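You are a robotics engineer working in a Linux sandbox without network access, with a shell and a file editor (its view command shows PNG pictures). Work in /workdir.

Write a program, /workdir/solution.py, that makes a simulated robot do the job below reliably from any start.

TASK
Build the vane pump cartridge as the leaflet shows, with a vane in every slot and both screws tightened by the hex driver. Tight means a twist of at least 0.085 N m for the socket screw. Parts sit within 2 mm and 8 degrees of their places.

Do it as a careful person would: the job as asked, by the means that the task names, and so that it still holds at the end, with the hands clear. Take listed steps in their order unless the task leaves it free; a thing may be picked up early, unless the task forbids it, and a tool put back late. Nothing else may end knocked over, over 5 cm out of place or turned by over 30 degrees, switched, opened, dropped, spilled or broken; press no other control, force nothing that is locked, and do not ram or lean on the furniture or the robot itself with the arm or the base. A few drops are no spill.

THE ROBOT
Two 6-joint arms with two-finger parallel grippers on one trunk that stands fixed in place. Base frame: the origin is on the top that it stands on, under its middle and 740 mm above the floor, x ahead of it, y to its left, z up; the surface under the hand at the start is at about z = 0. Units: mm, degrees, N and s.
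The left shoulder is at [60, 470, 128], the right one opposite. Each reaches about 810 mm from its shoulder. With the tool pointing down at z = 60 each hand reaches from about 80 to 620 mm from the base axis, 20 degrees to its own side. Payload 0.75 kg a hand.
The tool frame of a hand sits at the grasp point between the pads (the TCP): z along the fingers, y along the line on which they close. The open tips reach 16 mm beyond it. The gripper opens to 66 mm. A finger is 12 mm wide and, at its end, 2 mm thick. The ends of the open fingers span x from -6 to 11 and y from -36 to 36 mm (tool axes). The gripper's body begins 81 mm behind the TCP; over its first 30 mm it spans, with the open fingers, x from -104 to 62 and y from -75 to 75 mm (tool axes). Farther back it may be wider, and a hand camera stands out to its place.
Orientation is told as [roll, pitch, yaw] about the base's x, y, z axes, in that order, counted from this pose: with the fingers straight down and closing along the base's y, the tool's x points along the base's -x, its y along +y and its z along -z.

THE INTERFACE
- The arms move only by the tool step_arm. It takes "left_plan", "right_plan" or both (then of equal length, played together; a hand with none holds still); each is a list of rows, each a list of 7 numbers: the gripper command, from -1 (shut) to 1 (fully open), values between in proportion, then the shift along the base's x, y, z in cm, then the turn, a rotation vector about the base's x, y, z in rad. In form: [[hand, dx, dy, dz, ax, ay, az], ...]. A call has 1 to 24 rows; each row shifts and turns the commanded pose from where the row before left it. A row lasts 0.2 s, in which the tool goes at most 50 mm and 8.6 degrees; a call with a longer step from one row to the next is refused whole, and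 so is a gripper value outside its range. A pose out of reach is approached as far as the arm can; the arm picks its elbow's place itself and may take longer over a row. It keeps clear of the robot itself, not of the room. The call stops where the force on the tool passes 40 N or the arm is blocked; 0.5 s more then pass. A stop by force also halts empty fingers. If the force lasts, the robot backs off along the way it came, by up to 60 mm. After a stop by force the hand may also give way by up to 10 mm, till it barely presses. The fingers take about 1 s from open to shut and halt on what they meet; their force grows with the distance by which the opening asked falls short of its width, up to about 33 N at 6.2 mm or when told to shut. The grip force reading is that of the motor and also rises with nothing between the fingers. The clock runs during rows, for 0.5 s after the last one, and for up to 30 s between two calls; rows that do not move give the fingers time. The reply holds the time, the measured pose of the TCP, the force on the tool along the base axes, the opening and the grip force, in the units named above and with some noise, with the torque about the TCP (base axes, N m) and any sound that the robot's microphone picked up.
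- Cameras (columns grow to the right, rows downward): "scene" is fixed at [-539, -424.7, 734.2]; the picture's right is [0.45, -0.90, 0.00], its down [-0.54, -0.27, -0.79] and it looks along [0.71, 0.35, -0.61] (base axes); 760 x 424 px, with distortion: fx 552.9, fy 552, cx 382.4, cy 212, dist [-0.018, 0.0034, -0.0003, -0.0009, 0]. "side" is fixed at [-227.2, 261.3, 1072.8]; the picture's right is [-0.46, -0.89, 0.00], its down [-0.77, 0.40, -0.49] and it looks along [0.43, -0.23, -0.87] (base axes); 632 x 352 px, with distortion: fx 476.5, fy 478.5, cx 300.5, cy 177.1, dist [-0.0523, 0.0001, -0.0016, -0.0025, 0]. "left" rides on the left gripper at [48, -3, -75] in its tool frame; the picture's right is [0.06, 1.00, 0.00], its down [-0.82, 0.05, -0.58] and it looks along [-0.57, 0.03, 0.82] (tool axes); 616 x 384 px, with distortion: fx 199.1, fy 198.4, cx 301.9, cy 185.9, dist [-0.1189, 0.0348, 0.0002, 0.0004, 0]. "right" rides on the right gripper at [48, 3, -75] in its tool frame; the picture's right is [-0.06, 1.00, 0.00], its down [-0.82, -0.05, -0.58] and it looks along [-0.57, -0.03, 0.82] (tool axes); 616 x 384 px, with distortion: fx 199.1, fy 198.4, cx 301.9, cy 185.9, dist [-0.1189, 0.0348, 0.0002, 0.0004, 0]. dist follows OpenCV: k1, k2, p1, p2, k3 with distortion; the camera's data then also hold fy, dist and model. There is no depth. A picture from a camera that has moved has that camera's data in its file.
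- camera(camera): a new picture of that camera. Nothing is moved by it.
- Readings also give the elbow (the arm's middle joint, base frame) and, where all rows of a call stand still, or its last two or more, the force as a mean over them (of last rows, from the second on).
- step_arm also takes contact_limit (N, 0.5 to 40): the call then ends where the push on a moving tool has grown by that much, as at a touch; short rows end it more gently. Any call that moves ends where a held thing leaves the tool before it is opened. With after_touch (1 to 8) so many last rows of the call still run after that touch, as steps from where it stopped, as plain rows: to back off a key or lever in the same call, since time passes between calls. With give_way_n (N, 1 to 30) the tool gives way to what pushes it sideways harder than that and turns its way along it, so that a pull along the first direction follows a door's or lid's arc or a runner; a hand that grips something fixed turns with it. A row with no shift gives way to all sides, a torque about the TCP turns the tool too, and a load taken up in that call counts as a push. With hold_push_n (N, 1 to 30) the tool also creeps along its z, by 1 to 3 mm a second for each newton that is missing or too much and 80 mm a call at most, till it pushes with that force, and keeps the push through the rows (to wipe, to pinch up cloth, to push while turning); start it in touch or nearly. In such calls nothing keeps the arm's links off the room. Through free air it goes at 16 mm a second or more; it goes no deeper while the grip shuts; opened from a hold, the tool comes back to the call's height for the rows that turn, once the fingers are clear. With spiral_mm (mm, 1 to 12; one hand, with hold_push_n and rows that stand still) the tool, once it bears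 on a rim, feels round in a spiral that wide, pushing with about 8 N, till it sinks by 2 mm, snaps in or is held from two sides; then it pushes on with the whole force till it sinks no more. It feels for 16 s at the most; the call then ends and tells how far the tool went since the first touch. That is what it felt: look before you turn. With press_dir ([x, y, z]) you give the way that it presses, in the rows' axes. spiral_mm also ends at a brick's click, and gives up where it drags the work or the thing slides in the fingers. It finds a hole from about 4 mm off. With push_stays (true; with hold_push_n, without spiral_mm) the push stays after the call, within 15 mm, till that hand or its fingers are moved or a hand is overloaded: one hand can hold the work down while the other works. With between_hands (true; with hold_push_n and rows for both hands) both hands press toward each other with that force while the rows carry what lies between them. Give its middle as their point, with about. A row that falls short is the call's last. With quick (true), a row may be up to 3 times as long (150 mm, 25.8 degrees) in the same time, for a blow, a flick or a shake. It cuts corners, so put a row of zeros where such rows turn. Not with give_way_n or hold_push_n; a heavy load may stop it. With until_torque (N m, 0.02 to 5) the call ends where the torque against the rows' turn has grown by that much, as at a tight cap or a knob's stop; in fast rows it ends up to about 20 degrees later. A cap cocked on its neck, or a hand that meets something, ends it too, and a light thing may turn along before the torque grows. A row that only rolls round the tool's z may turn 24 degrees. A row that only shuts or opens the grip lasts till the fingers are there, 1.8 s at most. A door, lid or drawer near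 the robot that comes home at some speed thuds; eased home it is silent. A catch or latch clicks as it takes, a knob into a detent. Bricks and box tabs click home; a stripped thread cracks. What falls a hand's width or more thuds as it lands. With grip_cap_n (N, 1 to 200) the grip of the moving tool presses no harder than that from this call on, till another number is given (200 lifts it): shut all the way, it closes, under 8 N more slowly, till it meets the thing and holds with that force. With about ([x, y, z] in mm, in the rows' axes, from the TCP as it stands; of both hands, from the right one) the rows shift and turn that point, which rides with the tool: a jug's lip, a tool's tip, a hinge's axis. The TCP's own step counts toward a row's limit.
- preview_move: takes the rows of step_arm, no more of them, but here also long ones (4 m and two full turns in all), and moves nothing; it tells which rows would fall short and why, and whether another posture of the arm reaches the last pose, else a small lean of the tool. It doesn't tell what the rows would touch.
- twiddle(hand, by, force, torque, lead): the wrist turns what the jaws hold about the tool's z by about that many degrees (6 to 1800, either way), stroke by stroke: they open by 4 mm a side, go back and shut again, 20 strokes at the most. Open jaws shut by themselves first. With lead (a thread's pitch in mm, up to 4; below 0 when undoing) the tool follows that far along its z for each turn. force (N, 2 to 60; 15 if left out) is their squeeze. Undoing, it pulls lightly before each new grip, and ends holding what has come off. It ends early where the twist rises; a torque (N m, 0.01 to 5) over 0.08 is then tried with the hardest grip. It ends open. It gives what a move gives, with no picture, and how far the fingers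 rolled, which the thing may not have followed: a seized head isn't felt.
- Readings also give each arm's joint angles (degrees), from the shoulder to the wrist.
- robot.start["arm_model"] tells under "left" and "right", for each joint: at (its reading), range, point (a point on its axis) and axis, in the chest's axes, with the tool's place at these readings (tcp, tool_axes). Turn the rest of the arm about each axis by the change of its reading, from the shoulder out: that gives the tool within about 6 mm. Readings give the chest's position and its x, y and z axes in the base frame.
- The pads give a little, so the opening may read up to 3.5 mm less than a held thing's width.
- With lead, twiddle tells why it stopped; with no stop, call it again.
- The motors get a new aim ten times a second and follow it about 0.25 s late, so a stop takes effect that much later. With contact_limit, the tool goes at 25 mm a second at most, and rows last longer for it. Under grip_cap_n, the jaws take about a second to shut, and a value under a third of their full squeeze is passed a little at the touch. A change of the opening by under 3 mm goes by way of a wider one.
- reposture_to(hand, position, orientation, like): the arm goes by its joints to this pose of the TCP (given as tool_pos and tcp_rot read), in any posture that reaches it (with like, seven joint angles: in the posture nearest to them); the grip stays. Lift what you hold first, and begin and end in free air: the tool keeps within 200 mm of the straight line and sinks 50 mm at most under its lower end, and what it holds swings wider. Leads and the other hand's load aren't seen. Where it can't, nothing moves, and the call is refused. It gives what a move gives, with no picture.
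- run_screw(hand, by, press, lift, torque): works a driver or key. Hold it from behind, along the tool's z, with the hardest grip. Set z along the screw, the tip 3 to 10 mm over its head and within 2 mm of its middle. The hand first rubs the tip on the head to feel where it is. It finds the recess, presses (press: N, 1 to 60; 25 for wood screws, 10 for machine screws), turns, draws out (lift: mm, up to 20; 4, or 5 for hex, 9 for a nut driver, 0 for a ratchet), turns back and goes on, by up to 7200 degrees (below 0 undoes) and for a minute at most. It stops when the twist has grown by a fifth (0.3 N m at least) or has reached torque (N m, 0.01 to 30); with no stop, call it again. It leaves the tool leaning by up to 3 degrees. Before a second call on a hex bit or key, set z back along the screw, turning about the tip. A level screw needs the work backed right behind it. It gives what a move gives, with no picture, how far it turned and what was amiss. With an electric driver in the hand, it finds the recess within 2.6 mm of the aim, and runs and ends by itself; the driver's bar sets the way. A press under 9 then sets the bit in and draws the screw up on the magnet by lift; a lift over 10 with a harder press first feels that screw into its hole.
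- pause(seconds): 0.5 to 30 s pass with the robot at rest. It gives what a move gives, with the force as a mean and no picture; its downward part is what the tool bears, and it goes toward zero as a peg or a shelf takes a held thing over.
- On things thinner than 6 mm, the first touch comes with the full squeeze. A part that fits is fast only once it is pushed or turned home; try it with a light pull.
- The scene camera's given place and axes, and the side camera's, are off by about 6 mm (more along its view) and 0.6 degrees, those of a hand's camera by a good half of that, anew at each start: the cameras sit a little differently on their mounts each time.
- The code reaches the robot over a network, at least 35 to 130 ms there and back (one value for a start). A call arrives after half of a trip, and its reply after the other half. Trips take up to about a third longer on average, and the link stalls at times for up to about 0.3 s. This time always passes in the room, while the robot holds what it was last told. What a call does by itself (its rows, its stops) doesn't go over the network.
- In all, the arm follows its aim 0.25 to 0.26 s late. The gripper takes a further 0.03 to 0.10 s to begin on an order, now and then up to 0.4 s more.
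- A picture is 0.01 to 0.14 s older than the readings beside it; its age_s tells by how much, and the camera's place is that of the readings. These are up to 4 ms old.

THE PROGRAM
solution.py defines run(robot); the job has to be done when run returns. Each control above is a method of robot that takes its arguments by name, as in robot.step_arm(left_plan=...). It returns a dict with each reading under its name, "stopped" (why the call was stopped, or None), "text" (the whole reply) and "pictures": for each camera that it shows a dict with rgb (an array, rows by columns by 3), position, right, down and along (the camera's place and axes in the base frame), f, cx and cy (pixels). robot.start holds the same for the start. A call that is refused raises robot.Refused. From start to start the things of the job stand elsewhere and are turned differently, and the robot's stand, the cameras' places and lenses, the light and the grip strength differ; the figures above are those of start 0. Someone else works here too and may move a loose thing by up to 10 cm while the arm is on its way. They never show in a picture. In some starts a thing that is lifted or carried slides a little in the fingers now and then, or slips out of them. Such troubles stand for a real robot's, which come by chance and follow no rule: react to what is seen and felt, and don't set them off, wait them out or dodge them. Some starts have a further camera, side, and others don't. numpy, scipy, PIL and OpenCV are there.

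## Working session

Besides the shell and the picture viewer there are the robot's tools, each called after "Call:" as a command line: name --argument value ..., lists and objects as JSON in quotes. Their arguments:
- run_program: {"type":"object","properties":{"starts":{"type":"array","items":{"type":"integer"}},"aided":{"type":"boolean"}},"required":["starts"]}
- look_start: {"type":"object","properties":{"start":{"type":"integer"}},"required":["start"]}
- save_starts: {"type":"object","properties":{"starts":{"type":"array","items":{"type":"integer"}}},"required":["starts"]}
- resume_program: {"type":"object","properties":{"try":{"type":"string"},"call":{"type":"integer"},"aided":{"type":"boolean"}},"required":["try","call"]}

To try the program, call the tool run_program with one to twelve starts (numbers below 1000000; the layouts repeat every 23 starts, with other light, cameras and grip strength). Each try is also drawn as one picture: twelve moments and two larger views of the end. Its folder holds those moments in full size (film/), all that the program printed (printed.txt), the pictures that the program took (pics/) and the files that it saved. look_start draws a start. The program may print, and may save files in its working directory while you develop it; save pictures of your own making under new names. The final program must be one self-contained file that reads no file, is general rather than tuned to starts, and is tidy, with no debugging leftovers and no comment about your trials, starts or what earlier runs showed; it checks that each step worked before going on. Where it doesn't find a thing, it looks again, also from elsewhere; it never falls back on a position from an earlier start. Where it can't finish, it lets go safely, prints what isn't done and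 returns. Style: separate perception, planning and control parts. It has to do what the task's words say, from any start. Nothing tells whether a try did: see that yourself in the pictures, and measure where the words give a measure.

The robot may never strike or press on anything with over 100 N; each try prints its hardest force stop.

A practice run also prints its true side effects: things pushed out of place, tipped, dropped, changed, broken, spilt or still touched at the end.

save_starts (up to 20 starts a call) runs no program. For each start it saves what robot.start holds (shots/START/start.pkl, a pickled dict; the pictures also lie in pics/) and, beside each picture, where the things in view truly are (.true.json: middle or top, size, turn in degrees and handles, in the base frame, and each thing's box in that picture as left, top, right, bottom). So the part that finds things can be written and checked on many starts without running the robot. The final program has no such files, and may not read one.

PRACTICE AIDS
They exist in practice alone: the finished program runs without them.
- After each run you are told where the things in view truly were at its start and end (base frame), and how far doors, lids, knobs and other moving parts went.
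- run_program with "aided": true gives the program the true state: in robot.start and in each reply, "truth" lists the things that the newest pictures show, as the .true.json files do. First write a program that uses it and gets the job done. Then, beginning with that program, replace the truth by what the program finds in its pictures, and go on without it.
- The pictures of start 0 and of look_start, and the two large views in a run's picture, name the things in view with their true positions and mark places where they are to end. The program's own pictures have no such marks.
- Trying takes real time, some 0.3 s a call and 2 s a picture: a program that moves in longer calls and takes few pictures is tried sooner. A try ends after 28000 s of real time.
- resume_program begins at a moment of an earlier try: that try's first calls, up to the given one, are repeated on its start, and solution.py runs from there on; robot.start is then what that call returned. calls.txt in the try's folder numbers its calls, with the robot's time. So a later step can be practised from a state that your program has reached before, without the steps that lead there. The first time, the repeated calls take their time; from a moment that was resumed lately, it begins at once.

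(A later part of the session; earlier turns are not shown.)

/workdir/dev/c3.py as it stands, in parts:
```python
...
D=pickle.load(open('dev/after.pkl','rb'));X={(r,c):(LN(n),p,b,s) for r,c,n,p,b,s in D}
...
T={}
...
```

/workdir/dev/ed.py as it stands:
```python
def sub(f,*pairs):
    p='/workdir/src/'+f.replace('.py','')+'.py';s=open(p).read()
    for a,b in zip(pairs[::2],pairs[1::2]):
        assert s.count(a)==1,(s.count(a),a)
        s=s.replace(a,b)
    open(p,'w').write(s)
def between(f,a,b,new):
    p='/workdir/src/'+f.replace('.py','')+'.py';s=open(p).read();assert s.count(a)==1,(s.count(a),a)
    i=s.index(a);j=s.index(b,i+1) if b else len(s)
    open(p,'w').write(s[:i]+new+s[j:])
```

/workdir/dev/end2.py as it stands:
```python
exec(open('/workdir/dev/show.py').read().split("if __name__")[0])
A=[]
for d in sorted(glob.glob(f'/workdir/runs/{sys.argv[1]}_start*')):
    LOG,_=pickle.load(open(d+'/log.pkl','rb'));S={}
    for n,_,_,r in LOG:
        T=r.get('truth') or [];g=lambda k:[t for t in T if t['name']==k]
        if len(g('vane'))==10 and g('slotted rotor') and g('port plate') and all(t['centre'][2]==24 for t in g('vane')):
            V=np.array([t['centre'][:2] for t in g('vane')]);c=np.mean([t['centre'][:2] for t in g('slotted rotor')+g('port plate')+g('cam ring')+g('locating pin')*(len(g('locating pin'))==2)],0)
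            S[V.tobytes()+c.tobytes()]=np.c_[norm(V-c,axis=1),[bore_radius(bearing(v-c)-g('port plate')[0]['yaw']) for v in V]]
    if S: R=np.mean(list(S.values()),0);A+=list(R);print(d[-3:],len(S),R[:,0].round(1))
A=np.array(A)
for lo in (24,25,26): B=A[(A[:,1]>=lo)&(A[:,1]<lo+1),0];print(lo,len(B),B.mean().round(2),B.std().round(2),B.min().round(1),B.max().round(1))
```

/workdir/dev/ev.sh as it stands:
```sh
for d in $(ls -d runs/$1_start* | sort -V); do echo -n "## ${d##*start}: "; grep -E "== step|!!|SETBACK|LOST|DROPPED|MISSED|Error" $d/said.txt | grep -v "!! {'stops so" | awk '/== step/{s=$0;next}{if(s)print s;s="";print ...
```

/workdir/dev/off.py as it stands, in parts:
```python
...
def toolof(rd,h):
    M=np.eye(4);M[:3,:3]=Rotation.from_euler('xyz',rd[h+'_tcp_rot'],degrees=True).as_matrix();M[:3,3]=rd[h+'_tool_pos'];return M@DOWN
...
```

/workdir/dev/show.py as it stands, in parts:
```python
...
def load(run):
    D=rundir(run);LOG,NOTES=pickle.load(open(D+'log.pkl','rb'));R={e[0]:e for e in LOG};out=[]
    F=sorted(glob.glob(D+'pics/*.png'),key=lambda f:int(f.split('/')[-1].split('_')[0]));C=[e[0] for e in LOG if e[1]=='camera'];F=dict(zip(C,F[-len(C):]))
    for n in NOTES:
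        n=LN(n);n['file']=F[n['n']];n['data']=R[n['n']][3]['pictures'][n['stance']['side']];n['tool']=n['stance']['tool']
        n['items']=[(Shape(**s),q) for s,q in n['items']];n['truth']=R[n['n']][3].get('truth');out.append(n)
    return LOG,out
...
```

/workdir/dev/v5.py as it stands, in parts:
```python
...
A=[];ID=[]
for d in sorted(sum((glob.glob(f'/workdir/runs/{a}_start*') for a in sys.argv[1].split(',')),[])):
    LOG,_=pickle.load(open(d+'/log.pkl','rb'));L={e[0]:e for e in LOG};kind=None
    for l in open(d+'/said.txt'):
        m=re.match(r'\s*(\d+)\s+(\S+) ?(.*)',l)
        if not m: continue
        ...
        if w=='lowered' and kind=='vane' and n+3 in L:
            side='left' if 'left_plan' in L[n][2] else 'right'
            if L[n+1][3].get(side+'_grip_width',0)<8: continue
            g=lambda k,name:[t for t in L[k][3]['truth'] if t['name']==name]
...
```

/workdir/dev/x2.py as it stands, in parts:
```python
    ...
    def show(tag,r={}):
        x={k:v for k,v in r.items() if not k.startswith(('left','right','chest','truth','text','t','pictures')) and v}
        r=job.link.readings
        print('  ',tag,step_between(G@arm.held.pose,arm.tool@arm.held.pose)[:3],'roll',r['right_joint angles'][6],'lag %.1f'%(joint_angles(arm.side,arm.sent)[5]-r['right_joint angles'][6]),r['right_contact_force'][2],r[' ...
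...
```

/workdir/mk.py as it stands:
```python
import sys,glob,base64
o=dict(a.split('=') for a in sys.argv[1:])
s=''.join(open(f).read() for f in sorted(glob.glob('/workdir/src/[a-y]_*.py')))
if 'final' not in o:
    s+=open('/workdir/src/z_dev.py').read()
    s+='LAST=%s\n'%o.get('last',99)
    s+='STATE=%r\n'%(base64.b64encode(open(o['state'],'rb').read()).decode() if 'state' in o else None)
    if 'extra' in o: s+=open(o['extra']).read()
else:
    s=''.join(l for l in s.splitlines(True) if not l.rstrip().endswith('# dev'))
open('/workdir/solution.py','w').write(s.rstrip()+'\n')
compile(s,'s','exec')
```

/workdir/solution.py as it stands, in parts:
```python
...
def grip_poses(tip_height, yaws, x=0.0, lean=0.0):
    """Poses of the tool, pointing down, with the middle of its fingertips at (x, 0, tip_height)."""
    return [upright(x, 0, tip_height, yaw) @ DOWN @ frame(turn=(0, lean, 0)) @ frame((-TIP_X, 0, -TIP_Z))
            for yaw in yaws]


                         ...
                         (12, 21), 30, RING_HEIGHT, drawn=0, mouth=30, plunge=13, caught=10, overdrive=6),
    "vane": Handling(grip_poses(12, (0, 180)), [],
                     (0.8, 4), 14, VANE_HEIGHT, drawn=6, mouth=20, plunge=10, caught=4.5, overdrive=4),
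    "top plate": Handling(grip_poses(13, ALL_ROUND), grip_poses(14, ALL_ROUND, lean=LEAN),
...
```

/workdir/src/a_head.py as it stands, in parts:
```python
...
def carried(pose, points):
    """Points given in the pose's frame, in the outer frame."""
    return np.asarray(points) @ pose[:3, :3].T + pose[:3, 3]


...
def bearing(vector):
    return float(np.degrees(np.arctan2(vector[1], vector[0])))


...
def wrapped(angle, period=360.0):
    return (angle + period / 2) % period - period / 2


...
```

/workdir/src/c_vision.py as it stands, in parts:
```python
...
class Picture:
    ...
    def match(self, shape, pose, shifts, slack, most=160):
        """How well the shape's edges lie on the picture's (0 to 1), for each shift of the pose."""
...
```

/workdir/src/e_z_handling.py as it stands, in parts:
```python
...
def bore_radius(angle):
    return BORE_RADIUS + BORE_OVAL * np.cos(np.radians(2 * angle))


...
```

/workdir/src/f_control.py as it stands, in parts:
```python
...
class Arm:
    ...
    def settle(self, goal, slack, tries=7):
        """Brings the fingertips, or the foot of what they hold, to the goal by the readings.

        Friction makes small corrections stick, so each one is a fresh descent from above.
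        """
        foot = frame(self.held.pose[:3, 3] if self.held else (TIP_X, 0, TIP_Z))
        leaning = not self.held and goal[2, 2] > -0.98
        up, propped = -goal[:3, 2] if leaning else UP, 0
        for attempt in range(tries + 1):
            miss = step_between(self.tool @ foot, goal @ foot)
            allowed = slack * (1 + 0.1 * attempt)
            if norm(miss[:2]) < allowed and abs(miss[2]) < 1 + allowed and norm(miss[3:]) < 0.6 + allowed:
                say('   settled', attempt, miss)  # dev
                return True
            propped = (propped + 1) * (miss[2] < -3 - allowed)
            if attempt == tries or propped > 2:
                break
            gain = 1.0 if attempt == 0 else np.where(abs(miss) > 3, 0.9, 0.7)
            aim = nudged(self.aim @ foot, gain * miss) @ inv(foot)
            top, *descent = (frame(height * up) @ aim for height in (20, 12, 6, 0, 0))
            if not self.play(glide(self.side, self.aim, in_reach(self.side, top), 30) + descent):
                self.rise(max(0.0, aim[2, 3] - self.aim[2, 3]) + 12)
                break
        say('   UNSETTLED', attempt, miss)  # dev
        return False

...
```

Call:
run_program --starts '[115,116,119,120,121,125]' --aided true

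```text
start 115: the program ran to its end; ended at 740 s after 453 calls; force stops 0; side effects: none; picture: runs/055_start115/film.png
truly, at the start (base frame, mm): port plate middle [130.0, 37.0, 16.0], turned -100.0 degrees; cam ring middle [246.0, -66.0, 10.0], turned -98.0 degrees; slotted rotor middle [79.0, 187.0, 10.0], turned -2.0 degrees; top plate middle [181.0, 172.0, 12.0], turned -164.0 degrees; vane middle [86.0, -96.0, 14.0], turned -35.0 degrees; vane middle [67.0, -124.0, 14.0], turned -35.0 degrees; vane middle [47.0, -151.0, 14.0], turned -35.0 degrees; vane middle [27.0, -179.0, 14.0], turned -35.0 degrees; vane middle [8.0, -207.0, 14.0], turned -35.0 degrees; vane middle [120.0, -120.0, 14.0], turned -35.0 degrees; vane middle [101.0, -148.0, 14.0], turned -35.0 degrees; vane middle [81.0, -176.0, 14.0], turned -35.0 degrees; vane middle [62.0, -203.0, 14.0], turned -35.0 degrees; vane middle [42.0, -231.0, 14.0], turned -35.0 degrees; locating pin middle [213.0, -179.0, 24.0], turned -87.0 degrees; locating pin middle [215.0, -217.0, 24.0], turned -87.0 degrees
truly, at the end (base frame, mm): port plate middle [153.0, 20.0, 16.0], turned -130.0 degrees; cam ring middle [153.0, 20.0, 24.0], turned 49.0 degrees; slotted rotor middle [153.0, 20.0, 24.0], turned -58.0 degrees; top plate middle [181.0, 172.0, 12.0], turned -164.0 degrees; vane middle [164.0, 34.0, 24.0], turned 51.0 degrees; vane middle [143.0, 35.0, 24.0], turned -57.0 degrees; vane middle [163.0, 4.0, 24.0], turned -57.0 degrees; vane middle [171.0, 24.0, 24.0], turned -165.0 degrees; vane middle [154.0, 40.0, 24.0], turned 87.0 degrees; vane middle [136.0, 26.0, 24.0], turned -21.0 degrees; vane middle [135.0, 15.0, 24.0], turned 15.0 degrees; vane middle [141.0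, 6.0, 24.0], turned 50.0 degrees; vane middle [152.0, 2.0, 24.0], turned -94.0 degrees; vane middle [170.0, 13.0, 24.0], turned -21.0 degrees; locating pin middle [150.0, 54.0, 24.0], turned -49.0 degrees; locating pin middle [156.0, -14.0, 24.0], turned 110.0 degrees
done 453 740.3
real 655 cpu 63

start 116: the program ran to its end; ended at 644 s after 409 calls; force stops 0; side effects: none; picture: runs/055_start116/film.png
truly, at the start (base frame, mm): port plate middle [176.0, 24.0, 16.0], turned -167.0 degrees; cam ring middle [224.0, -116.0, 10.0], turned 35.0 degrees; slotted rotor middle [250.0, -302.0, 10.0], turned -20.0 degrees; top plate middle [-3.0, -184.0, 12.0], turned 131.0 degrees; vane middle [162.0, 167.0, 14.0], turned 150.0 degrees; vane middle [179.0, 197.0, 14.0], turned 150.0 degrees; vane middle [196.0, 226.0, 14.0], turned 150.0 degrees; vane middle [213.0, 256.0, 14.0], turned 150.0 degrees; vane middle [230.0, 285.0, 14.0], turned 150.0 degrees; vane middle [126.0, 188.0, 14.0], turned 150.0 degrees; vane middle [143.0, 218.0, 14.0], turned 150.0 degrees; vane middle [160.0, 247.0, 14.0], turned 150.0 degrees; vane middle [177.0, 277.0, 14.0], turned 150.0 degrees; vane middle [194.0, 306.0, 14.0], turned 150.0 degrees; locating pin middle [28.0, 150.0, 24.0], turned 93.0 degrees; locating pin middle [26.0, 188.0, 24.0], turned 93.0 degrees
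truly, at the end (base frame, mm): port plate middle [178.0, 27.0, 16.0], turned -167.0 degrees; cam ring middle [178.0, 27.0, 24.0], turned 13.0 degrees; slotted rotor middle [178.0, 27.0, 24.0], turned -65.0 degrees; top plate middle [-3.0, -184.0, 12.0], turned 131.0 degrees; vane middle [175.0, 9.0, 24.0], turned 80.0 degrees; vane middle [186.0, 10.0, 24.0], turned 115.0 degrees; vane middle [199.0, 30.0, 24.0], turned -172.0 degrees; vane middle [182.0, 45.0, 24.0], turned -100.0 degrees; vane middle [162.0, 36.0, 24.0], turned 151.0 degrees; vane middle [160.0, 24.0, 24.0], turned 8.0 degrees; vane middle [165.0, 14.0, 24.0], turned -136.0 degrees; vane middle [196.0, 18.0, 24.0], turned 152.0 degrees; vane middle [192.0, 40.0, 24.0], turned -137.0 degrees; vane middle [170.0, 44.0, 24.0], turned 115.0 degrees; locating pin middle [160.0, -2.0, 24.0], turned 24.0 degrees; locating pin middle [196.0, 56.0, 24.0], turned -132.0 degrees
done 409 643.4
real 613 cpu 61

start 119: the program ran to its end; ended at 835 s after 541 calls; force stops 0; side effects: none; picture: runs/055_start119/film.png
truly, at the start (base frame, mm): port plate middle [116.0, 28.0, 16.0], turned -19.0 degrees; cam ring middle [270.0, 189.0, 10.0], turned -176.0 degrees; slotted rotor middle [120.0, 275.0, 10.0], turned -79.0 degrees; top plate middle [-5.0, 235.0, 12.0], turned -87.0 degrees; vane middle [5.0, -159.0, 14.0], turned 23.0 degrees; vane middle [18.0, -191.0, 14.0], turned 23.0 degrees; vane middle [31.0, -222.0, 14.0], turned 23.0 degrees; vane middle [44.0, -253.0, 14.0], turned 23.0 degrees; vane middle [57.0, -285.0, 14.0], turned 23.0 degrees; vane middle [43.0, -143.0, 14.0], turned 23.0 degrees; vane middle [56.0, -175.0, 14.0], turned 23.0 degrees; vane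 middle [70.0, -206.0, 14.0], turned 23.0 degrees; vane middle [83.0, -237.0, 14.0], turned 23.0 degrees; vane middle [96.0, -269.0, 14.0], turned 23.0 degrees; locating pin middle [187.0, -86.0, 24.0], turned -83.0 degrees; locating pin middle [192.0, -123.0, 24.0], turned -83.0 degrees
truly, at the end (base frame, mm): port plate middle [145.0, 25.0, 16.0], turned 50.0 degrees; cam ring middle [145.0, 25.0, 24.0], turned -130.0 degrees; slotted rotor middle [145.0, 25.0, 24.0], turned -92.0 degrees; top plate middle [-5.0, 235.0, 12.0], turned -87.0 degrees; vane middle [127.0, 31.0, 24.0], turned 160.0 degrees; vane middle [127.0, 20.0, 24.0], turned -164.0 degrees; vane middle [144.0, 7.0, 24.0], turned 88.0 degrees; vane middle [155.0, 10.0, 24.0], turned 124.0 degrees; vane middle [156.0, 39.0, 24.0], turned 52.0 degrees; vane middle [133.0, 10.0, 24.0], turned 51.0 degrees; vane middle [162.0, 19.0, 24.0], turned -20.0 degrees; vane middle [163.0, 30.0, 24.0], turned 17.0 degrees; vane middle [134.0, 40.0, 24.0], turned 124.0 degrees; vane middle [145.0, 43.0, 24.0], turned -92.0 degrees; locating pin middle [142.0, 59.0, 24.0], turned -50.0 degrees; locating pin middle [147.0, -9.0, 24.0], turned 110.0 degrees
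done 541 835.0
real 688 cpu 67

start 120: the program ran to its end; ended at 750 s after 466 calls; force stops 0; side effects: none; picture: runs/055_start120/film.png
truly, at the start (base frame, mm): port plate middle [210.0, -118.0, 16.0], turned -84.0 degrees; cam ring middle [12.0, 118.0, 10.0], turned -31.0 degrees; slotted rotor middle [202.0, -2.0, 10.0], turned -125.0 degrees; top plate middle [207.0, 102.0, 12.0], turned 72.0 degrees; vane middle [39.0, -153.0, 14.0], turned 4.0 degrees; vane middle [42.0, -187.0, 14.0], turned 4.0 degrees; vane middle [44.0, -221.0, 14.0], turned 4.0 degrees; vane middle [47.0, -254.0, 14.0], turned 4.0 degrees; vane middle [49.0, -288.0, 14.0], turned 4.0 degrees; vane middle [81.0, -150.0, 14.0], turned 4.0 degrees; vane middle [84.0, -184.0, 14.0], turned 4.0 degrees; vane middle [86.0, -217.0, 14.0], turned 4.0 degrees; vane middle [89.0, -251.0, 14.0], turned 4.0 degrees; vane middle [91.0, -285.0, 14.0], turned 4.0 degrees; locating pin middle [260.0, -227.0, 24.0], turned -109.0 degrees; locating pin middle [248.0, -262.0, 24.0], turned -109.0 degrees
truly, at the end (base frame, mm): port plate middle [141.0, -67.0, 16.0], turned -131.0 degrees; cam ring middle [141.0, -67.0, 24.0], turned 49.0 degrees; slotted rotor middle [141.0, -67.0, 24.0], turned -169.0 degrees; top plate middle [207.0, 102.0, 12.0], turned 72.0 degrees; vane middle [150.0, -83.0, 24.0], turned -61.0 degrees; vane middle [158.0, -75.0, 24.0], turned -24.0 degrees; vane middle [159.0, -64.0, 24.0], turned -169.0 degrees; vane middle [153.0, -54.0, 24.0], turned 47.0 degrees; vane middle [128.0, -81.0, 24.0], turned 48.0 degrees; vane middle [143.0, -49.0, 24.0], turned 82.0 degrees; vane middle [132.0, -51.0, 24.0], turned 119.0 degrees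; vane middle [124.0, -60.0, 24.0], turned 155.0 degrees; vane middle [123.0, -71.0, 24.0], turned 11.0 degrees; vane middle [139.0, -86.0, 24.0], turned 84.0 degrees; locating pin middle [144.0, -101.0, 24.0], turned 107.0 degrees; locating pin middle [138.0, -33.0, 24.0], turned -92.0 degrees
done 466 750.2
real 673 cpu 74

start 121: the program ran to its end; ended at 708 s after 464 calls; force stops 0; side effects: none; picture: runs/055_start121/film.png
truly, at the start (base frame, mm): port plate middle [215.0, -20.0, 16.0], turned -52.0 degrees; cam ring middle [35.0, 131.0, 10.0], turned 38.0 degrees; slotted rotor middle [179.0, 178.0, 10.0], turned -90.0 degrees; top plate middle [153.0, 327.0, 12.0], turned -25.0 degrees; vane middle [55.0, -150.0, 14.0], turned 11.0 degrees; vane middle [61.0, -184.0, 14.0], turned 11.0 degrees; vane middle [68.0, -217.0, 14.0], turned 11.0 degrees; vane middle [74.0, -250.0, 14.0], turned 11.0 degrees; vane middle [81.0, -284.0, 14.0], turned 11.0 degrees; vane middle [96.0, -142.0, 14.0], turned 11.0 degrees; vane middle [102.0, -175.0, 14.0], turned 11.0 degrees; vane middle [109.0, -209.0, 14.0], turned 11.0 degrees; vane middle [116.0, -242.0, 14.0], turned 11.0 degrees; vane middle [122.0, -275.0, 14.0], turned 11.0 degrees; locating pin middle [188.0, -174.0, 24.0], turned -64.0 degrees; locating pin middle [205.0, -208.0, 24.0], turned -64.0 degrees
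truly, at the end (base frame, mm): port plate middle [215.0, -17.0, 16.0], turned -139.0 degrees; cam ring middle [215.0, -17.0, 24.0], turned 40.0 degrees; slotted rotor middle [215.0, -17.0, 24.0], turned -27.0 degrees; top plate middle [153.0, 327.0, 12.0], turned -25.0 degrees; vane middle [207.0, -1.0, 24.0], turned 117.0 degrees; vane middle [199.0, -9.0, 24.0], turned -27.0 degrees; vane middle [196.0, -21.0, 24.0], turned 9.0 degrees; vane middle [202.0, -30.0, 24.0], turned 45.0 degrees; vane middle [229.0, -4.0, 24.0], turned 45.0 degrees; vane middle [212.0, -36.0, 24.0], turned -99.0 degrees; vane middle [224.0, -34.0, 24.0], turned -63.0 degrees; vane middle [232.0, -26.0, 24.0], turned -27.0 degrees; vane middle [234.0, -14.0, 24.0], turned 9.0 degrees; vane middle [218.0, 1.0, 24.0], turned 81.0 degrees; locating pin middle [218.0, 17.0, 24.0], turned -59.0 degrees; locating pin middle [213.0, -51.0, 24.0], turned 39.0 degrees
done 464 707.4
real 636 cpu 64

start 125: the program ran to its end; ended at 822 s after 517 calls; force stops 0; side effects: none; picture: runs/055_start125/film.png
truly, at the start (base frame, mm): port plate middle [115.0, 34.0, 16.0], turned 6.0 degrees; cam ring middle [108.0, 177.0, 10.0], turned -120.0 degrees; slotted rotor middle [54.0, 319.0, 10.0], turned -17.0 degrees; top plate middle [248.0, 144.0, 12.0], turned 164.0 degrees; vane middle [52.0, -127.0, 14.0], turned 24.0 degrees; vane middle [66.0, -158.0, 14.0], turned 24.0 degrees; vane middle [80.0, -189.0, 14.0], turned 24.0 degrees; vane middle [93.0, -220.0, 14.0], turned 24.0 degrees; vane middle [107.0, -251.0, 14.0], turned 24.0 degrees; vane middle [90.0, -110.0, 14.0], turned 24.0 degrees; vane middle [104.0, -141.0, 14.0], turned 24.0 degrees;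 vane middle [118.0, -172.0, 14.0], turned 24.0 degrees; vane middle [132.0, -203.0, 14.0], turned 24.0 degrees; vane middle [146.0, -234.0, 14.0], turned 24.0 degrees; locating pin middle [226.0, -68.0, 24.0], turned -86.0 degrees; locating pin middle [229.0, -105.0, 24.0], turned -86.0 degrees
truly, at the end (base frame, mm): port plate middle [145.0, 26.0, 16.0], turned 50.0 degrees; cam ring middle [145.0, 26.0, 24.0], turned -130.0 degrees; slotted rotor middle [145.0, 26.0, 24.0], turned -22.0 degrees; top plate middle [248.0, 144.0, 12.0], turned 164.0 degrees; vane middle [157.0, 41.0, 24.0], turned 50.0 degrees; vane middle [127.0, 22.0, 24.0], turned -166.0 degrees; vane middle [132.0, 11.0, 24.0], turned 50.0 degrees; vane middle [155.0, 11.0, 24.0], turned -58.0 degrees; vane middle [128.0, 33.0, 24.0], turned -23.0 degrees; vane middle [146.0, 44.0, 24.0], turned 86.0 degrees; vane middle [144.0, 8.0, 24.0], turned 86.0 degrees; vane middle [162.0, 19.0, 24.0], turned -22.0 degrees; vane middle [163.0, 30.0, 24.0], turned 12.0 degrees; vane middle [135.0, 42.0, 24.0], turned -59.0 degrees; locating pin middle [142.0, 60.0, 24.0], turned -50.0 degrees; locating pin middle [148.0, -8.0, 24.0], turned 110.0 degrees
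done 517 822.0
real 684 cpu 67
```

```bash
cd /workdir; python3 dev/end2.py 055; bash dev/ev.sh 055; cat > dev/v6.py <<'E'
exec(open('/workdir/dev/show.py').read().split("if __name__")[0])
import re
A=[];ID=[]
for d in sorted(sum((glob.glob(f'/workdir/runs/{a}_start*') for a in sys.argv[1].split(',')),[])):
    LOG,_=pickle.load(open(d+'/log.pkl','rb'));L={e[0]:e for e in LOG};kind=None
    for l in open(d+'/said.txt'):
        m=re.match(r'\s*(\d+)\s+(\S+) ?(.*)',l)
        if not m: continue
        n,w,rest=int(m[1]),m[2],m[3]
        if w=='INSERT': kind=rest.split()[0]
        if w in('settled','UNSETTLED'): h=n
        if w=='lowered' and kind=='vane' and n+3 in L:
            side='left' if 'left_plan' in L[n][2] else 'right'
            if L[n+1][3].get(side+'_grip_width',0)<3: continue
            g=lambda k,name:[t for t in L[k][3]['truth'] if t['name']==name]
            try:
                c=np.mean([t['centre'][:2] for nm in('slotted rotor','port plate','cam ring') for t in g(n,nm)]+[np.mean([t['centre'][:2] for t in g(n,'locating pin')],0)]*2*(len(g(n,'locating pin'))==2),0);T=toolof(L[n][3],side)
                v0=max(g(h,'vane'),key=lambda t:t['centre'][2]);assert v0['centre'][2]>40
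                V=[min(g(k,'vane'),key=lambda t:norm(np.subtract(t['centre'],v0['centre'])[:2])) for k in(h,n,n+1)]
                assert all(norm(np.subtract(t['centre'],v0['centre'])[:2])<5 for t in V)
                u=np.subtract(v0['centre'][:2],c);u/=norm(u);br=bore_radius(bearing(u)-g(n,'port plate')[0]['yaw'])
                spin=[wrapped(g(k,'slotted rotor')[0]['yaw']-g(k,'port plate')[0]['yaw'],36) for k in(h,n+1)]
            except Exception as e: continue
            foot=lambda k:carried(toolof(L[k][3],side),(3.4,0,28))[:2]@np.c_[u,(-u[1],u[0])]
            if br>25.3: A.append([br,np.sign(T[:2,0]@u)]+[norm(t['centre'][:2]-c) for t in V]+[V[1]['centre'][2],V[0]['tilt'],V[1]['tilt'],*foot(n)-foot(h),*foot(n+1)-foot(n),*spin]);ID.append((d[-12:].replace('_start','s'),n))
A=np.array(A);print('br sign hover low rel z tilt0 tilt1 dlow drel spin0 spin1')
for s in(-1,1):
    B=A[A[:,1]==s];print(len(B),B.mean(0),'\n  ',B.std(0))
for i in np.where(A[:,4]>float(sys.argv[2]))[0]: print(ID[i],A[i].round(1))
E
python3 dev/v6.py 055 19.2
```

```text
115 1 [17.8 18.  18.9 18.4 20.  18.  18.7 18.4 18.  18.4]
116 2 [18.2 18.3 21.2 18.4 18.4 18.2 18.4 20.1 19.1 18.8]
119 1 [18.8 18.5 18.  18.1 17.9 19.1 18.2 18.9 18.5 18. ]
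120 1 [18.4 18.8 18.2 17.7 19.1 18.1 18.4 18.4 18.4 19.1]
121 2 [18.  18.1 19.6 18.2 19.  19.2 19.1 19.1 19.  18.2]
125 1 [19.2 18.4 19.8 18.  18.4 18.  18.  18.4 18.4 18.9]
24 24 18.44 0.33 18.0 19.1
25 15 18.54 0.67 18.0 20.1
26 21 18.81 0.78 17.7 21.2
## 115: 
## 116: 
## 119: 
## 120:  [5 rotor ] 119 left 119 DROPPED ('rotor'
## 121: 
## 125:  [14 vane ] 431 MISSED vane True
br sign hover low rel z tilt0 tilt1 dlow drel spin0 spin1
21 [26.37 -1.   19.98 19.31 18.75 33.24  6.14  6.1  -0.79 -0.19 -0.48 -0.05 -0.67 -1.33] 
   [0.52 0.   0.67 0.69 0.97 0.75 0.35 0.29 0.53 0.51 0.5  1.39 2.82 2.7 ]
15 [26.22  1.   19.51 19.23 18.47 33.67  5.67  5.67 -0.39 -0.01 -0.4  -0.35  0.13  0.  ] 
   [0.48 0.   0.44 0.42 0.45 0.7  0.47 0.47 0.47 0.5  0.45 1.47 1.31 1.9 ]
('055s115', 249) [25.9 -1.  20.  19.  20.  33.   6.   6.  -1.4  0.1 -0.5 -1.  -1.   0. ]
('055s116', 274) [25.5 -1.  19.9 19.  20.3 33.   6.   6.  -1.3  0.6 -2.2 -1.9 -8.  -6. ]
('055s116', 303) [27.  -1.  21.3 20.3 21.5 35.   6.   6.  -1.   0.3 -0.7 -2.  -6.  -3. ]
('055s116', 332) [26.  -1.  20.8 19.4 19.4 34.   6.   6.  -0.7 -0.6 -0.2 -3.  -3.  -4. ]
('055s120', 333) [25.8 -1.  20.1 20.1 19.3 33.   6.   6.  -0.8  0.1 -0.4  2.1  0.   0. ]
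('055s121', 325) [26.  -1.  19.5 20.6 19.6 33.   6.   6.   0.3  0.7 -0.7 -0.   2.   1. ]
```

```bash
cd /workdir && sed -e 's/\*spin\])/L[n][3][side+"_contact_force"][2]-L[h][3][side+"_contact_force"][2]])/' -e '/^A=np.array/,$d' dev/v6.py > dev/v7.py && cat >> dev/v7.py <<'E'
A=np.array(A);D=A[:,4]-A[:,3]
def tab(name,x,edges):
    print(name)
    for lo,hi in zip(edges,edges[1:]):
        m=(x>=lo)&(x<hi)
        if m.any(): print('  ',lo,hi,m.sum(),'shift %.2f %.2f'%(D[m].mean(),D[m].std()),'drel sd',A[m,10:12].std(0),'top r',np.sort(A[m,4])[-3:])
tab('z',A[:,5],[30,32.5,33.5,34.5,40]);tab('dF',A[:,12],[-20,-1,1,3,6,30]);tab('lat',abs(A[:,11]),[0,.15,.4,1,9]);tab('rad',A[:,10],[-9,-.5,-.15,.15,.5,9])
E
python3 dev/v7.py 042,043,044; python3 dev/v7.py 045 | head -11;  python3 dev/v7.py 055
```

```text
z
   30 32.5 12 shift -0.01 1.00 drel sd [0.35 2.13] top r [19.42 20.08 20.49]
   32.5 33.5 96 shift 0.02 0.61 drel sd [0.49 1.11] top r [20.53 20.66 20.66]
   33.5 34.5 92 shift 0.13 0.67 drel sd [0.46 1.36] top r [20.63 20.65 21.21]
   34.5 40 10 shift -0.05 0.78 drel sd [0.53 0.88] top r [19.3  19.32 20.72]
dF
   -20 -1 8 shift -0.23 0.41 drel sd [0.55 0.27] top r [19.52 19.53 19.97]
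   -1 1 97 shift 0.04 0.50 drel sd [0.44 0.86] top r [20.63 20.66 20.66]
   1 3 58 shift 0.12 0.62 drel sd [0.51 1.65] top r [20.49 20.65 20.72]
   3 6 36 shift 0.03 0.80 drel sd [0.46 1.32] top r [20.08 20.24 20.48]
   6 30 11 shift 0.27 1.44 drel sd [0.53 2.19] top r [19.1  19.89 21.21]
lat
   0 0.15 42 shift 0.03 0.58 drel sd [0.4  0.08] top r [20.22 20.52 20.72]
   0.15 0.4 47 shift 0.01 0.49 drel sd [0.45 0.28] top r [19.92 19.95 20.  ]
   0.4 1 62 shift -0.01 0.47 drel sd [0.53 0.6 ] top r [20.53 20.62 20.63]
   1 9 59 shift 0.20 0.96 drel sd [0.47 2.35] top r [20.66 20.66 21.21]
rad
   -9 -0.5 43 shift -0.18 0.61 drel sd [0.27 1.42] top r [19.95 20.02 20.37]
   -0.5 -0.15 46 shift 0.01 0.68 drel sd [0.09 1.46] top r [20.48 20.49 20.66]
   -0.15 0.15 64 shift 0.05 0.44 drel sd [0.08 1.03] top r [20.09 20.52 20.72]
   0.15 0.5 41 shift 0.17 0.80 drel sd [0.1 1.2] top r [20.53 20.65 21.21]
   0.5 9 16 shift 0.59 0.85 drel sd [0.21 1.25] top r [20.62 20.63 20.66]
z
   30 32.5 5 shift 0.16 0.69 drel sd [0.23 0.66] top r [18.16 18.31 18.4 ]
   32.5 33.5 34 shift 0.60 0.79 drel sd [0.4  1.58] top r [20.16 20.18 20.52]
   33.5 34.5 29 shift 0.46 0.60 drel sd [0.35 1.08] top r [19.24 19.98 20.23]
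   34.5 40 4 shift 0.36 0.53 drel sd [0.46 0.94] top r [18.16 18.53 19.27]
dF
   -1 1 35 shift 0.25 0.57 drel sd [0.36 0.88] top r [19.6  20.23 20.52]
   1 3 19 shift 0.83 0.73 drel sd [0.38 1.65] top r [19.83 19.94 20.16]
   3 6 11 shift 0.55 0.69 drel sd [0.37 1.49] top r [19.07 19.24 19.98]
   6 30 7 shift 0.74 0.83 drel sd [0.44 2.02] top r [18.57 19.27 20.18]
lat
z
   30 32.5 2 shift -1.20 0.22 drel sd [0.23 0.42] top r [18.44 18.54]
   32.5 33.5 18 shift -0.57 0.77 drel sd [0.53 1.31] top r [19.63 20.02 20.31]
   33.5 34.5 14 shift -0.77 0.50 drel sd [0.43 1.65] top r [19.   19.1  19.38]
   34.5 40 2 shift 0.11 1.07 drel sd [0.35 0.97] top r [18.68 21.5 ]
dF
   -1 1 17 shift -0.79 0.56 drel sd [0.44 1.33] top r [18.93 19.   20.02]
   1 3 11 shift -0.40 0.78 drel sd [0.63 1.17] top r [19.04 19.1  20.31]
   3 6 3 shift -1.11 0.32 drel sd [0.23 0.91] top r [18.57 19.31 19.63]
   6 30 5 shift -0.42 0.92 drel sd [0.24 2.09] top r [18.54 19.38 21.5 ]
lat
   0 0.15 3 shift -0.65 0.46 drel sd [0.46 0.  ] top r [18.68 19.   19.63]
   0.15 0.4 6 shift -1.03 0.21 drel sd [0.25 0.18] top r [18.67 18.72 18.93]
   0.4 1 14 shift -0.62 0.73 drel sd [0.26 0.57] top r [18.91 19.1  20.02]
   1 9 13 shift -0.49 0.83 drel sd [0.68 2.3 ] top r [19.38 20.31 21.5 ]
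rad
   -9 -0.5 13 shift -0.56 0.88 drel sd [0.44 1.38] top r [19.63 20.31 21.5 ]
   -0.5 -0.15 14 shift -0.65 0.61 drel sd [0.09 1.29] top r [19.31 19.38 20.02]
   -0.15 0.15 6 shift -0.78 0.60 drel sd [0.06 1.38] top r [18.68 18.91 19.1 ]
   0.15 0.5 3 shift -0.73 0.52 drel sd [0.06 1.4 ] top r [18.29 18.42 18.44]
```

```bash
cd /workdir && python3 - <<'E'
exec(open('dev/ed.py').read())
sub('e_z_handling','grip_poses(12, (0, 180))','grip_poses(13, (0, 180))','mouth=20, plunge=10, caught=4.5','mouth=20, plunge=8, caught=4.5')
E
python3 mk.py last=17; grep -n -A1 '"vane": Handling' solution.py
```

```text
1309:    "vane": Handling(grip_poses(13, (0, 180)), [],
1310-                     (0.8, 4), 14, VANE_HEIGHT, drawn=6, mouth=20, plunge=8, caught=4.5, overdrive=4),
```

```bash
cd /workdir; ls runs | tail -3; diff -r dev/src_044 src; tail -2 solution.py
```

```text
055_start120
055_start121
055_start125
diff -r dev/src_044/e_z_handling.py src/e_z_handling.py
6a7
> VANE_LEAN = 6.0
48,49c49,50
<     "vane": Handling(grip_poses(12, (0, 180)), [],
<                      (0.8, 4), 14, VANE_HEIGHT, drawn=6, mouth=20, plunge=10, caught=4.5, overdrive=4),
---
>     "vane": Handling(grip_poses(13, (0, 180)), [],
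>                      (0.8, 4), 14, VANE_HEIGHT, drawn=6, mouth=20, plunge=8, caught=4.5, overdrive=4),
77a79,88
> 
> 
> def offered(kind, seat):
>     """The pose in which a part is offered to its seat.
> 
>     Where the bore is wide a vane leans outward, so that it lands at the slot's inner end.
>     """
>     outward = bearing(seat[:, 3])
>     leans = kind == "vane" and seat[2, 3] > SOCKET_FLOOR and bore_radius(outward) > 25.2
>     return nudged(seat, np.r_[0, 0, 0, polar(VANE_LEAN * leans, outward + 90), 0])
diff -r dev/src_044/g_job.py src/g_job.py
251c251
<         ends = [raised(seat, mouth - handling.plunge) @ inv(arm.held.pose) for seat in find_seats()]
---
>         ends = [raised(offered(kind, seat), mouth - handling.plunge) @ inv(arm.held.pose) for seat in find_seats()]
261c261
<             return shifted(raised(seat(), mouth + height) @ inv(arm.held.pose), back, aside)
---
>             return shifted(raised(offered(kind, seat()), mouth + height) @ inv(arm.held.pose), back, aside)
LAST=17
STATE=None
```

Call:
run_program --starts '[115,116,119,120,121,125]' --aided true

```text
start 115: the program ran to its end; ended at 731 s after 442 calls; force stops 0; side effects: none; picture: runs/056_start115/film.png
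truly, at the start (base frame, mm): port plate middle [130.0, 37.0, 16.0], turned -100.0 degrees; cam ring middle [246.0, -66.0, 10.0], turned -98.0 degrees; slotted rotor middle [79.0, 187.0, 10.0], turned -2.0 degrees; top plate middle [181.0, 172.0, 12.0], turned -164.0 degrees; vane middle [86.0, -96.0, 14.0], turned -35.0 degrees; vane middle [67.0, -124.0, 14.0], turned -35.0 degrees; vane middle [47.0, -151.0, 14.0], turned -35.0 degrees; vane middle [27.0, -179.0, 14.0], turned -35.0 degrees; vane middle [8.0, -207.0, 14.0], turned -35.0 degrees; vane middle [120.0, -120.0, 14.0], turned -35.0 degrees; vane middle [101.0, -148.0, 14.0], turned -35.0 degrees; vane middle [81.0, -176.0, 14.0], turned -35.0 degrees; vane middle [62.0, -203.0, 14.0], turned -35.0 degrees; vane middle [42.0, -231.0, 14.0], turned -35.0 degrees; locating pin middle [213.0, -179.0, 24.0], turned -87.0 degrees; locating pin middle [215.0, -217.0, 24.0], turned -87.0 degrees
truly, at the end (base frame, mm): port plate middle [152.0, 25.0, 16.0], turned -131.0 degrees; cam ring middle [152.0, 24.0, 24.0], turned 50.0 degrees; slotted rotor middle [152.0, 25.0, 24.0], turned -24.0 degrees; top plate middle [181.0, 172.0, 12.0], turned -164.0 degrees; vane middle [164.0, 39.0, 24.0], turned 48.0 degrees; vane middle [143.0, 40.0, 24.0], turned 121.0 degrees; vane middle [162.0, 9.0, 24.0], turned 120.0 degrees; vane middle [170.0, 29.0, 24.0], turned 12.0 degrees; vane middle [154.0, 43.0, 24.0], turned 85.0 degrees; vane middle [135.0, 32.0, 24.0], turned -23.0 degrees; vane middle [135.0, 21.0, 24.0], turned -168.0 degrees; vane middle [140.0, 11.0, 24.0], turned 50.0 degrees; vane middle [151.0, 7.0, 24.0], turned -95.0 degrees; vane middle [169.0, 18.0, 24.0], turned -23.0 degrees;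 locating pin middle [150.0, 59.0, 24.0], turned -54.0 degrees; locating pin middle [155.0, -9.0, 24.0], turned 109.0 degrees
done 442 731.1
real 748 cpu 71

start 116: the program ran to its end; ended at 683 s after 431 calls; force stops 0; side effects: none; picture: runs/056_start116/film.png
truly, at the start (base frame, mm): port plate middle [176.0, 24.0, 16.0], turned -167.0 degrees; cam ring middle [224.0, -116.0, 10.0], turned 35.0 degrees; slotted rotor middle [250.0, -302.0, 10.0], turned -20.0 degrees; top plate middle [-3.0, -184.0, 12.0], turned 131.0 degrees; vane middle [162.0, 167.0, 14.0], turned 150.0 degrees; vane middle [179.0, 197.0, 14.0], turned 150.0 degrees; vane middle [196.0, 226.0, 14.0], turned 150.0 degrees; vane middle [213.0, 256.0, 14.0], turned 150.0 degrees; vane middle [230.0, 285.0, 14.0], turned 150.0 degrees; vane middle [126.0, 188.0, 14.0], turned 150.0 degrees; vane middle [143.0, 218.0, 14.0], turned 150.0 degrees; vane middle [160.0, 247.0, 14.0], turned 150.0 degrees; vane middle [177.0, 277.0, 14.0], turned 150.0 degrees; vane middle [194.0, 306.0, 14.0], turned 150.0 degrees; locating pin middle [28.0, 150.0, 24.0], turned 93.0 degrees; locating pin middle [26.0, 188.0, 24.0], turned 93.0 degrees
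truly, at the end (base frame, mm): port plate middle [176.0, 24.0, 16.0], turned -167.0 degrees; cam ring middle [176.0, 24.0, 24.0], turned 14.0 degrees; slotted rotor middle [177.0, 24.0, 24.0], turned -54.0 degrees; top plate middle [-3.0, -184.0, 12.0], turned 131.0 degrees; vane middle [177.0, 5.0, 24.0], turned 90.0 degrees; vane middle [188.0, 9.0, 24.0], turned 126.0 degrees; vane middle [194.0, 30.0, 24.0], turned -162.0 degrees; vane middle [176.0, 42.0, 24.0], turned -88.0 degrees; vane middle [160.0, 29.0, 24.0], turned 163.0 degrees; vane middle [158.0, 18.0, 24.0], turned 16.0 degrees; vane middle [165.0, 8.0, 24.0], turned -128.0 degrees; vane middle [195.0, 18.0, 24.0], turned 161.0 degrees; vane middle [188.0, 39.0, 24.0], turned -125.0 degrees; vane middle [166.0, 39.0, 24.0], turned 126.0 degrees; locating pin middle [159.0, -5.0, 24.0], turned 35.0 degrees; locating pin middle [194.0, 53.0, 24.0], turned -128.0 degrees
done 431 682.4
real 716 cpu 70

start 119: the program ran to its end; ended at 825 s after 536 calls; force stops 0; side effects: none; picture: runs/056_start119/film.png
truly, at the start (base frame, mm): port plate middle [116.0, 28.0, 16.0], turned -19.0 degrees; cam ring middle [270.0, 189.0, 10.0], turned -176.0 degrees; slotted rotor middle [120.0, 275.0, 10.0], turned -79.0 degrees; top plate middle [-5.0, 235.0, 12.0], turned -87.0 degrees; vane middle [5.0, -159.0, 14.0], turned 23.0 degrees; vane middle [18.0, -191.0, 14.0], turned 23.0 degrees; vane middle [31.0, -222.0, 14.0], turned 23.0 degrees; vane middle [44.0, -253.0, 14.0], turned 23.0 degrees; vane middle [57.0, -285.0, 14.0], turned 23.0 degrees; vane middle [43.0, -143.0, 14.0], turned 23.0 degrees; vane middle [56.0, -175.0, 14.0], turned 23.0 degrees; vane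 middle [70.0, -206.0, 14.0], turned 23.0 degrees; vane middle [83.0, -237.0, 14.0], turned 23.0 degrees; vane middle [96.0, -269.0, 14.0], turned 23.0 degrees; locating pin middle [187.0, -86.0, 24.0], turned -83.0 degrees; locating pin middle [192.0, -123.0, 24.0], turned -83.0 degrees
truly, at the end (base frame, mm): port plate middle [144.0, 21.0, 16.0], turned 50.0 degrees; cam ring middle [144.0, 21.0, 24.0], turned -130.0 degrees; slotted rotor middle [144.0, 21.0, 24.0], turned -92.0 degrees; top plate middle [-5.0, 235.0, 12.0], turned -87.0 degrees; vane middle [126.0, 16.0, 24.0], turned 14.0 degrees; vane middle [133.0, 7.0, 24.0], turned 52.0 degrees; vane middle [143.0, 3.0, 24.0], turned 88.0 degrees; vane middle [155.0, 6.0, 24.0], turned -57.0 degrees; vane middle [155.0, 36.0, 24.0], turned 51.0 degrees; vane middle [134.0, 37.0, 24.0], turned 122.0 degrees; vane middle [161.0, 15.0, 24.0], turned -20.0 degrees; vane middle [162.0, 26.0, 24.0], turned 17.0 degrees; vane middle [126.0, 28.0, 24.0], turned 157.0 degrees; vane middle [145.0, 40.0, 24.0], turned -94.0 degrees; locating pin middle [141.0, 55.0, 24.0], turned -49.0 degrees; locating pin middle [147.0, -13.0, 24.0], turned 110.0 degrees
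done 536 824.9
real 801 cpu 75

start 120: the program ran to its end; ended at 716 s after 458 calls; force stops 0; side effects: none; picture: runs/056_start120/film.png
truly, at the start (base frame, mm): port plate middle [210.0, -118.0, 16.0], turned -84.0 degrees; cam ring middle [12.0, 118.0, 10.0], turned -31.0 degrees; slotted rotor middle [202.0, -2.0, 10.0], turned -125.0 degrees; top plate middle [207.0, 102.0, 12.0], turned 72.0 degrees; vane middle [39.0, -153.0, 14.0], turned 4.0 degrees; vane middle [42.0, -187.0, 14.0], turned 4.0 degrees; vane middle [44.0, -221.0, 14.0], turned 4.0 degrees; vane middle [47.0, -254.0, 14.0], turned 4.0 degrees; vane middle [49.0, -288.0, 14.0], turned 4.0 degrees; vane middle [81.0, -150.0, 14.0], turned 4.0 degrees; vane middle [84.0, -184.0, 14.0], turned 4.0 degrees; vane middle [86.0, -217.0, 14.0], turned 4.0 degrees; vane middle [89.0, -251.0, 14.0], turned 4.0 degrees; vane middle [91.0, -285.0, 14.0], turned 4.0 degrees; locating pin middle [260.0, -227.0, 24.0], turned -109.0 degrees; locating pin middle [248.0, -262.0, 24.0], turned -109.0 degrees
truly, at the end (base frame, mm): port plate middle [140.0, -60.0, 16.0], turned -131.0 degrees; cam ring middle [140.0, -60.0, 24.0], turned 49.0 degrees; slotted rotor middle [140.0, -60.0, 24.0], turned -168.0 degrees; top plate middle [207.0, 102.0, 12.0], turned 72.0 degrees; vane middle [150.0, -76.0, 24.0], turned -60.0 degrees; vane middle [157.0, -67.0, 24.0], turned -23.0 degrees; vane middle [159.0, -56.0, 24.0], turned 14.0 degrees; vane middle [152.0, -46.0, 24.0], turned 48.0 degrees; vane middle [128.0, -74.0, 24.0], turned 48.0 degrees; vane middle [142.0, -41.0, 24.0], turned 85.0 degrees; vane middle [131.0, -44.0, 24.0], turned 121.0 degrees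; vane middle [123.0, -52.0, 24.0], turned 155.0 degrees; vane middle [122.0, -64.0, 24.0], turned -168.0 degrees; vane middle [138.0, -78.0, 24.0], turned 85.0 degrees; locating pin middle [142.0, -94.0, 24.0], turned 112.0 degrees; locating pin middle [138.0, -26.0, 24.0], turned -94.0 degrees
done 458 716.0
real 678 cpu 68

start 121: the program ran to its end; ended at 726 s after 471 calls; force stops 0; side effects: none; picture: runs/056_start121/film.png
truly, at the start (base frame, mm): port plate middle [215.0, -20.0, 16.0], turned -52.0 degrees; cam ring middle [35.0, 131.0, 10.0], turned 38.0 degrees; slotted rotor middle [179.0, 178.0, 10.0], turned -90.0 degrees; top plate middle [153.0, 327.0, 12.0], turned -25.0 degrees; vane middle [55.0, -150.0, 14.0], turned 11.0 degrees; vane middle [61.0, -184.0, 14.0], turned 11.0 degrees; vane middle [68.0, -217.0, 14.0], turned 11.0 degrees; vane middle [74.0, -250.0, 14.0], turned 11.0 degrees; vane middle [81.0, -284.0, 14.0], turned 11.0 degrees; vane middle [96.0, -142.0, 14.0], turned 11.0 degrees; vane middle [102.0, -175.0, 14.0], turned 11.0 degrees; vane middle [109.0, -209.0, 14.0], turned 11.0 degrees; vane middle [116.0, -242.0, 14.0], turned 11.0 degrees; vane middle [122.0, -275.0, 14.0], turned 11.0 degrees; locating pin middle [188.0, -174.0, 24.0], turned -64.0 degrees; locating pin middle [205.0, -208.0, 24.0], turned -64.0 degrees
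truly, at the end (base frame, mm): port plate middle [218.0, -17.0, 16.0], turned -139.0 degrees; cam ring middle [218.0, -16.0, 24.0], turned 41.0 degrees; slotted rotor middle [217.0, -16.0, 24.0], turned -138.0 degrees; top plate middle [153.0, 327.0, 12.0], turned -25.0 degrees; vane middle [210.0, 1.0, 24.0], turned 112.0 degrees; vane middle [201.0, -7.0, 24.0], turned -32.0 degrees; vane middle [199.0, -18.0, 24.0], turned 4.0 degrees; vane middle [202.0, -29.0, 24.0], turned 41.0 degrees; vane middle [232.0, -3.0, 24.0], turned 40.0 degrees; vane middle [213.0, -34.0, 24.0], turned -104.0 degrees; vane middle [225.0, -33.0, 24.0], turned 113.0 degrees; vane middle [233.0, -26.0, 24.0], turned -31.0 degrees; vane middle [235.0, -14.0, 24.0], turned 5.0 degrees; vane middle [221.0, 1.0, 24.0], turned 77.0 degrees; locating pin middle [220.0, 17.0, 24.0], turned -56.0 degrees; locating pin middle [215.0, -50.0, 24.0], turned 42.0 degrees
done 471 725.5
real 745 cpu 74

start 125: the program ran to its end; ended at 263 s after 133 calls; force stops 0; side effects: none; picture: runs/056_start125/film.png
truly, at the start (base frame, mm): port plate middle [115.0, 34.0, 16.0], turned 6.0 degrees; cam ring middle [108.0, 177.0, 10.0], turned -120.0 degrees; slotted rotor middle [54.0, 319.0, 10.0], turned -17.0 degrees; top plate middle [248.0, 144.0, 12.0], turned 164.0 degrees; vane middle [52.0, -127.0, 14.0], turned 24.0 degrees; vane middle [66.0, -158.0, 14.0], turned 24.0 degrees; vane middle [80.0, -189.0, 14.0], turned 24.0 degrees; vane middle [93.0, -220.0, 14.0], turned 24.0 degrees; vane middle [107.0, -251.0, 14.0], turned 24.0 degrees; vane middle [90.0, -110.0, 14.0], turned 24.0 degrees; vane middle [104.0, -141.0, 14.0], turned 24.0 degrees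; vane middle [118.0, -172.0, 14.0], turned 24.0 degrees; vane middle [132.0, -203.0, 14.0], turned 24.0 degrees; vane middle [146.0, -234.0, 14.0], turned 24.0 degrees; locating pin middle [226.0, -68.0, 24.0], turned -86.0 degrees; locating pin middle [229.0, -105.0, 24.0], turned -86.0 degrees
truly, at the end (base frame, mm): port plate middle [142.0, 24.0, 16.0], turned 50.0 degrees; cam ring middle [108.0, 177.0, 10.0], turned -120.0 degrees; slotted rotor middle [95.0, 360.0, 10.0], turned -19.0 degrees; top plate middle [248.0, 144.0, 12.0], turned 164.0 degrees; vane middle [52.0, -127.0, 14.0], turned 24.0 degrees; vane middle [66.0, -158.0, 14.0], turned 24.0 degrees; vane middle [80.0, -189.0, 14.0], turned 24.0 degrees; vane middle [93.0, -220.0, 14.0], turned 24.0 degrees; vane middle [107.0, -251.0, 14.0], turned 24.0 degrees; vane middle [90.0, -110.0, 14.0], turned 24.0 degrees; vane middle [104.0, -141.0, 14.0], turned 24.0 degrees; vane middle [118.0, -172.0, 14.0], turned 24.0 degrees; vane middle [132.0, -203.0, 14.0], turned 24.0 degrees; vane middle [146.0, -234.0, 14.0], turned 24.0 degrees; locating pin middle [139.0, 59.0, 24.0], turned -50.0 degrees; locating pin middle [145.0, -9.0, 24.0], turned 104.0 degrees
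FAILED 5 fit rotor 1 of 1 133 Trouble('the left arm was stopped on its way')
real 283 cpu 57
```

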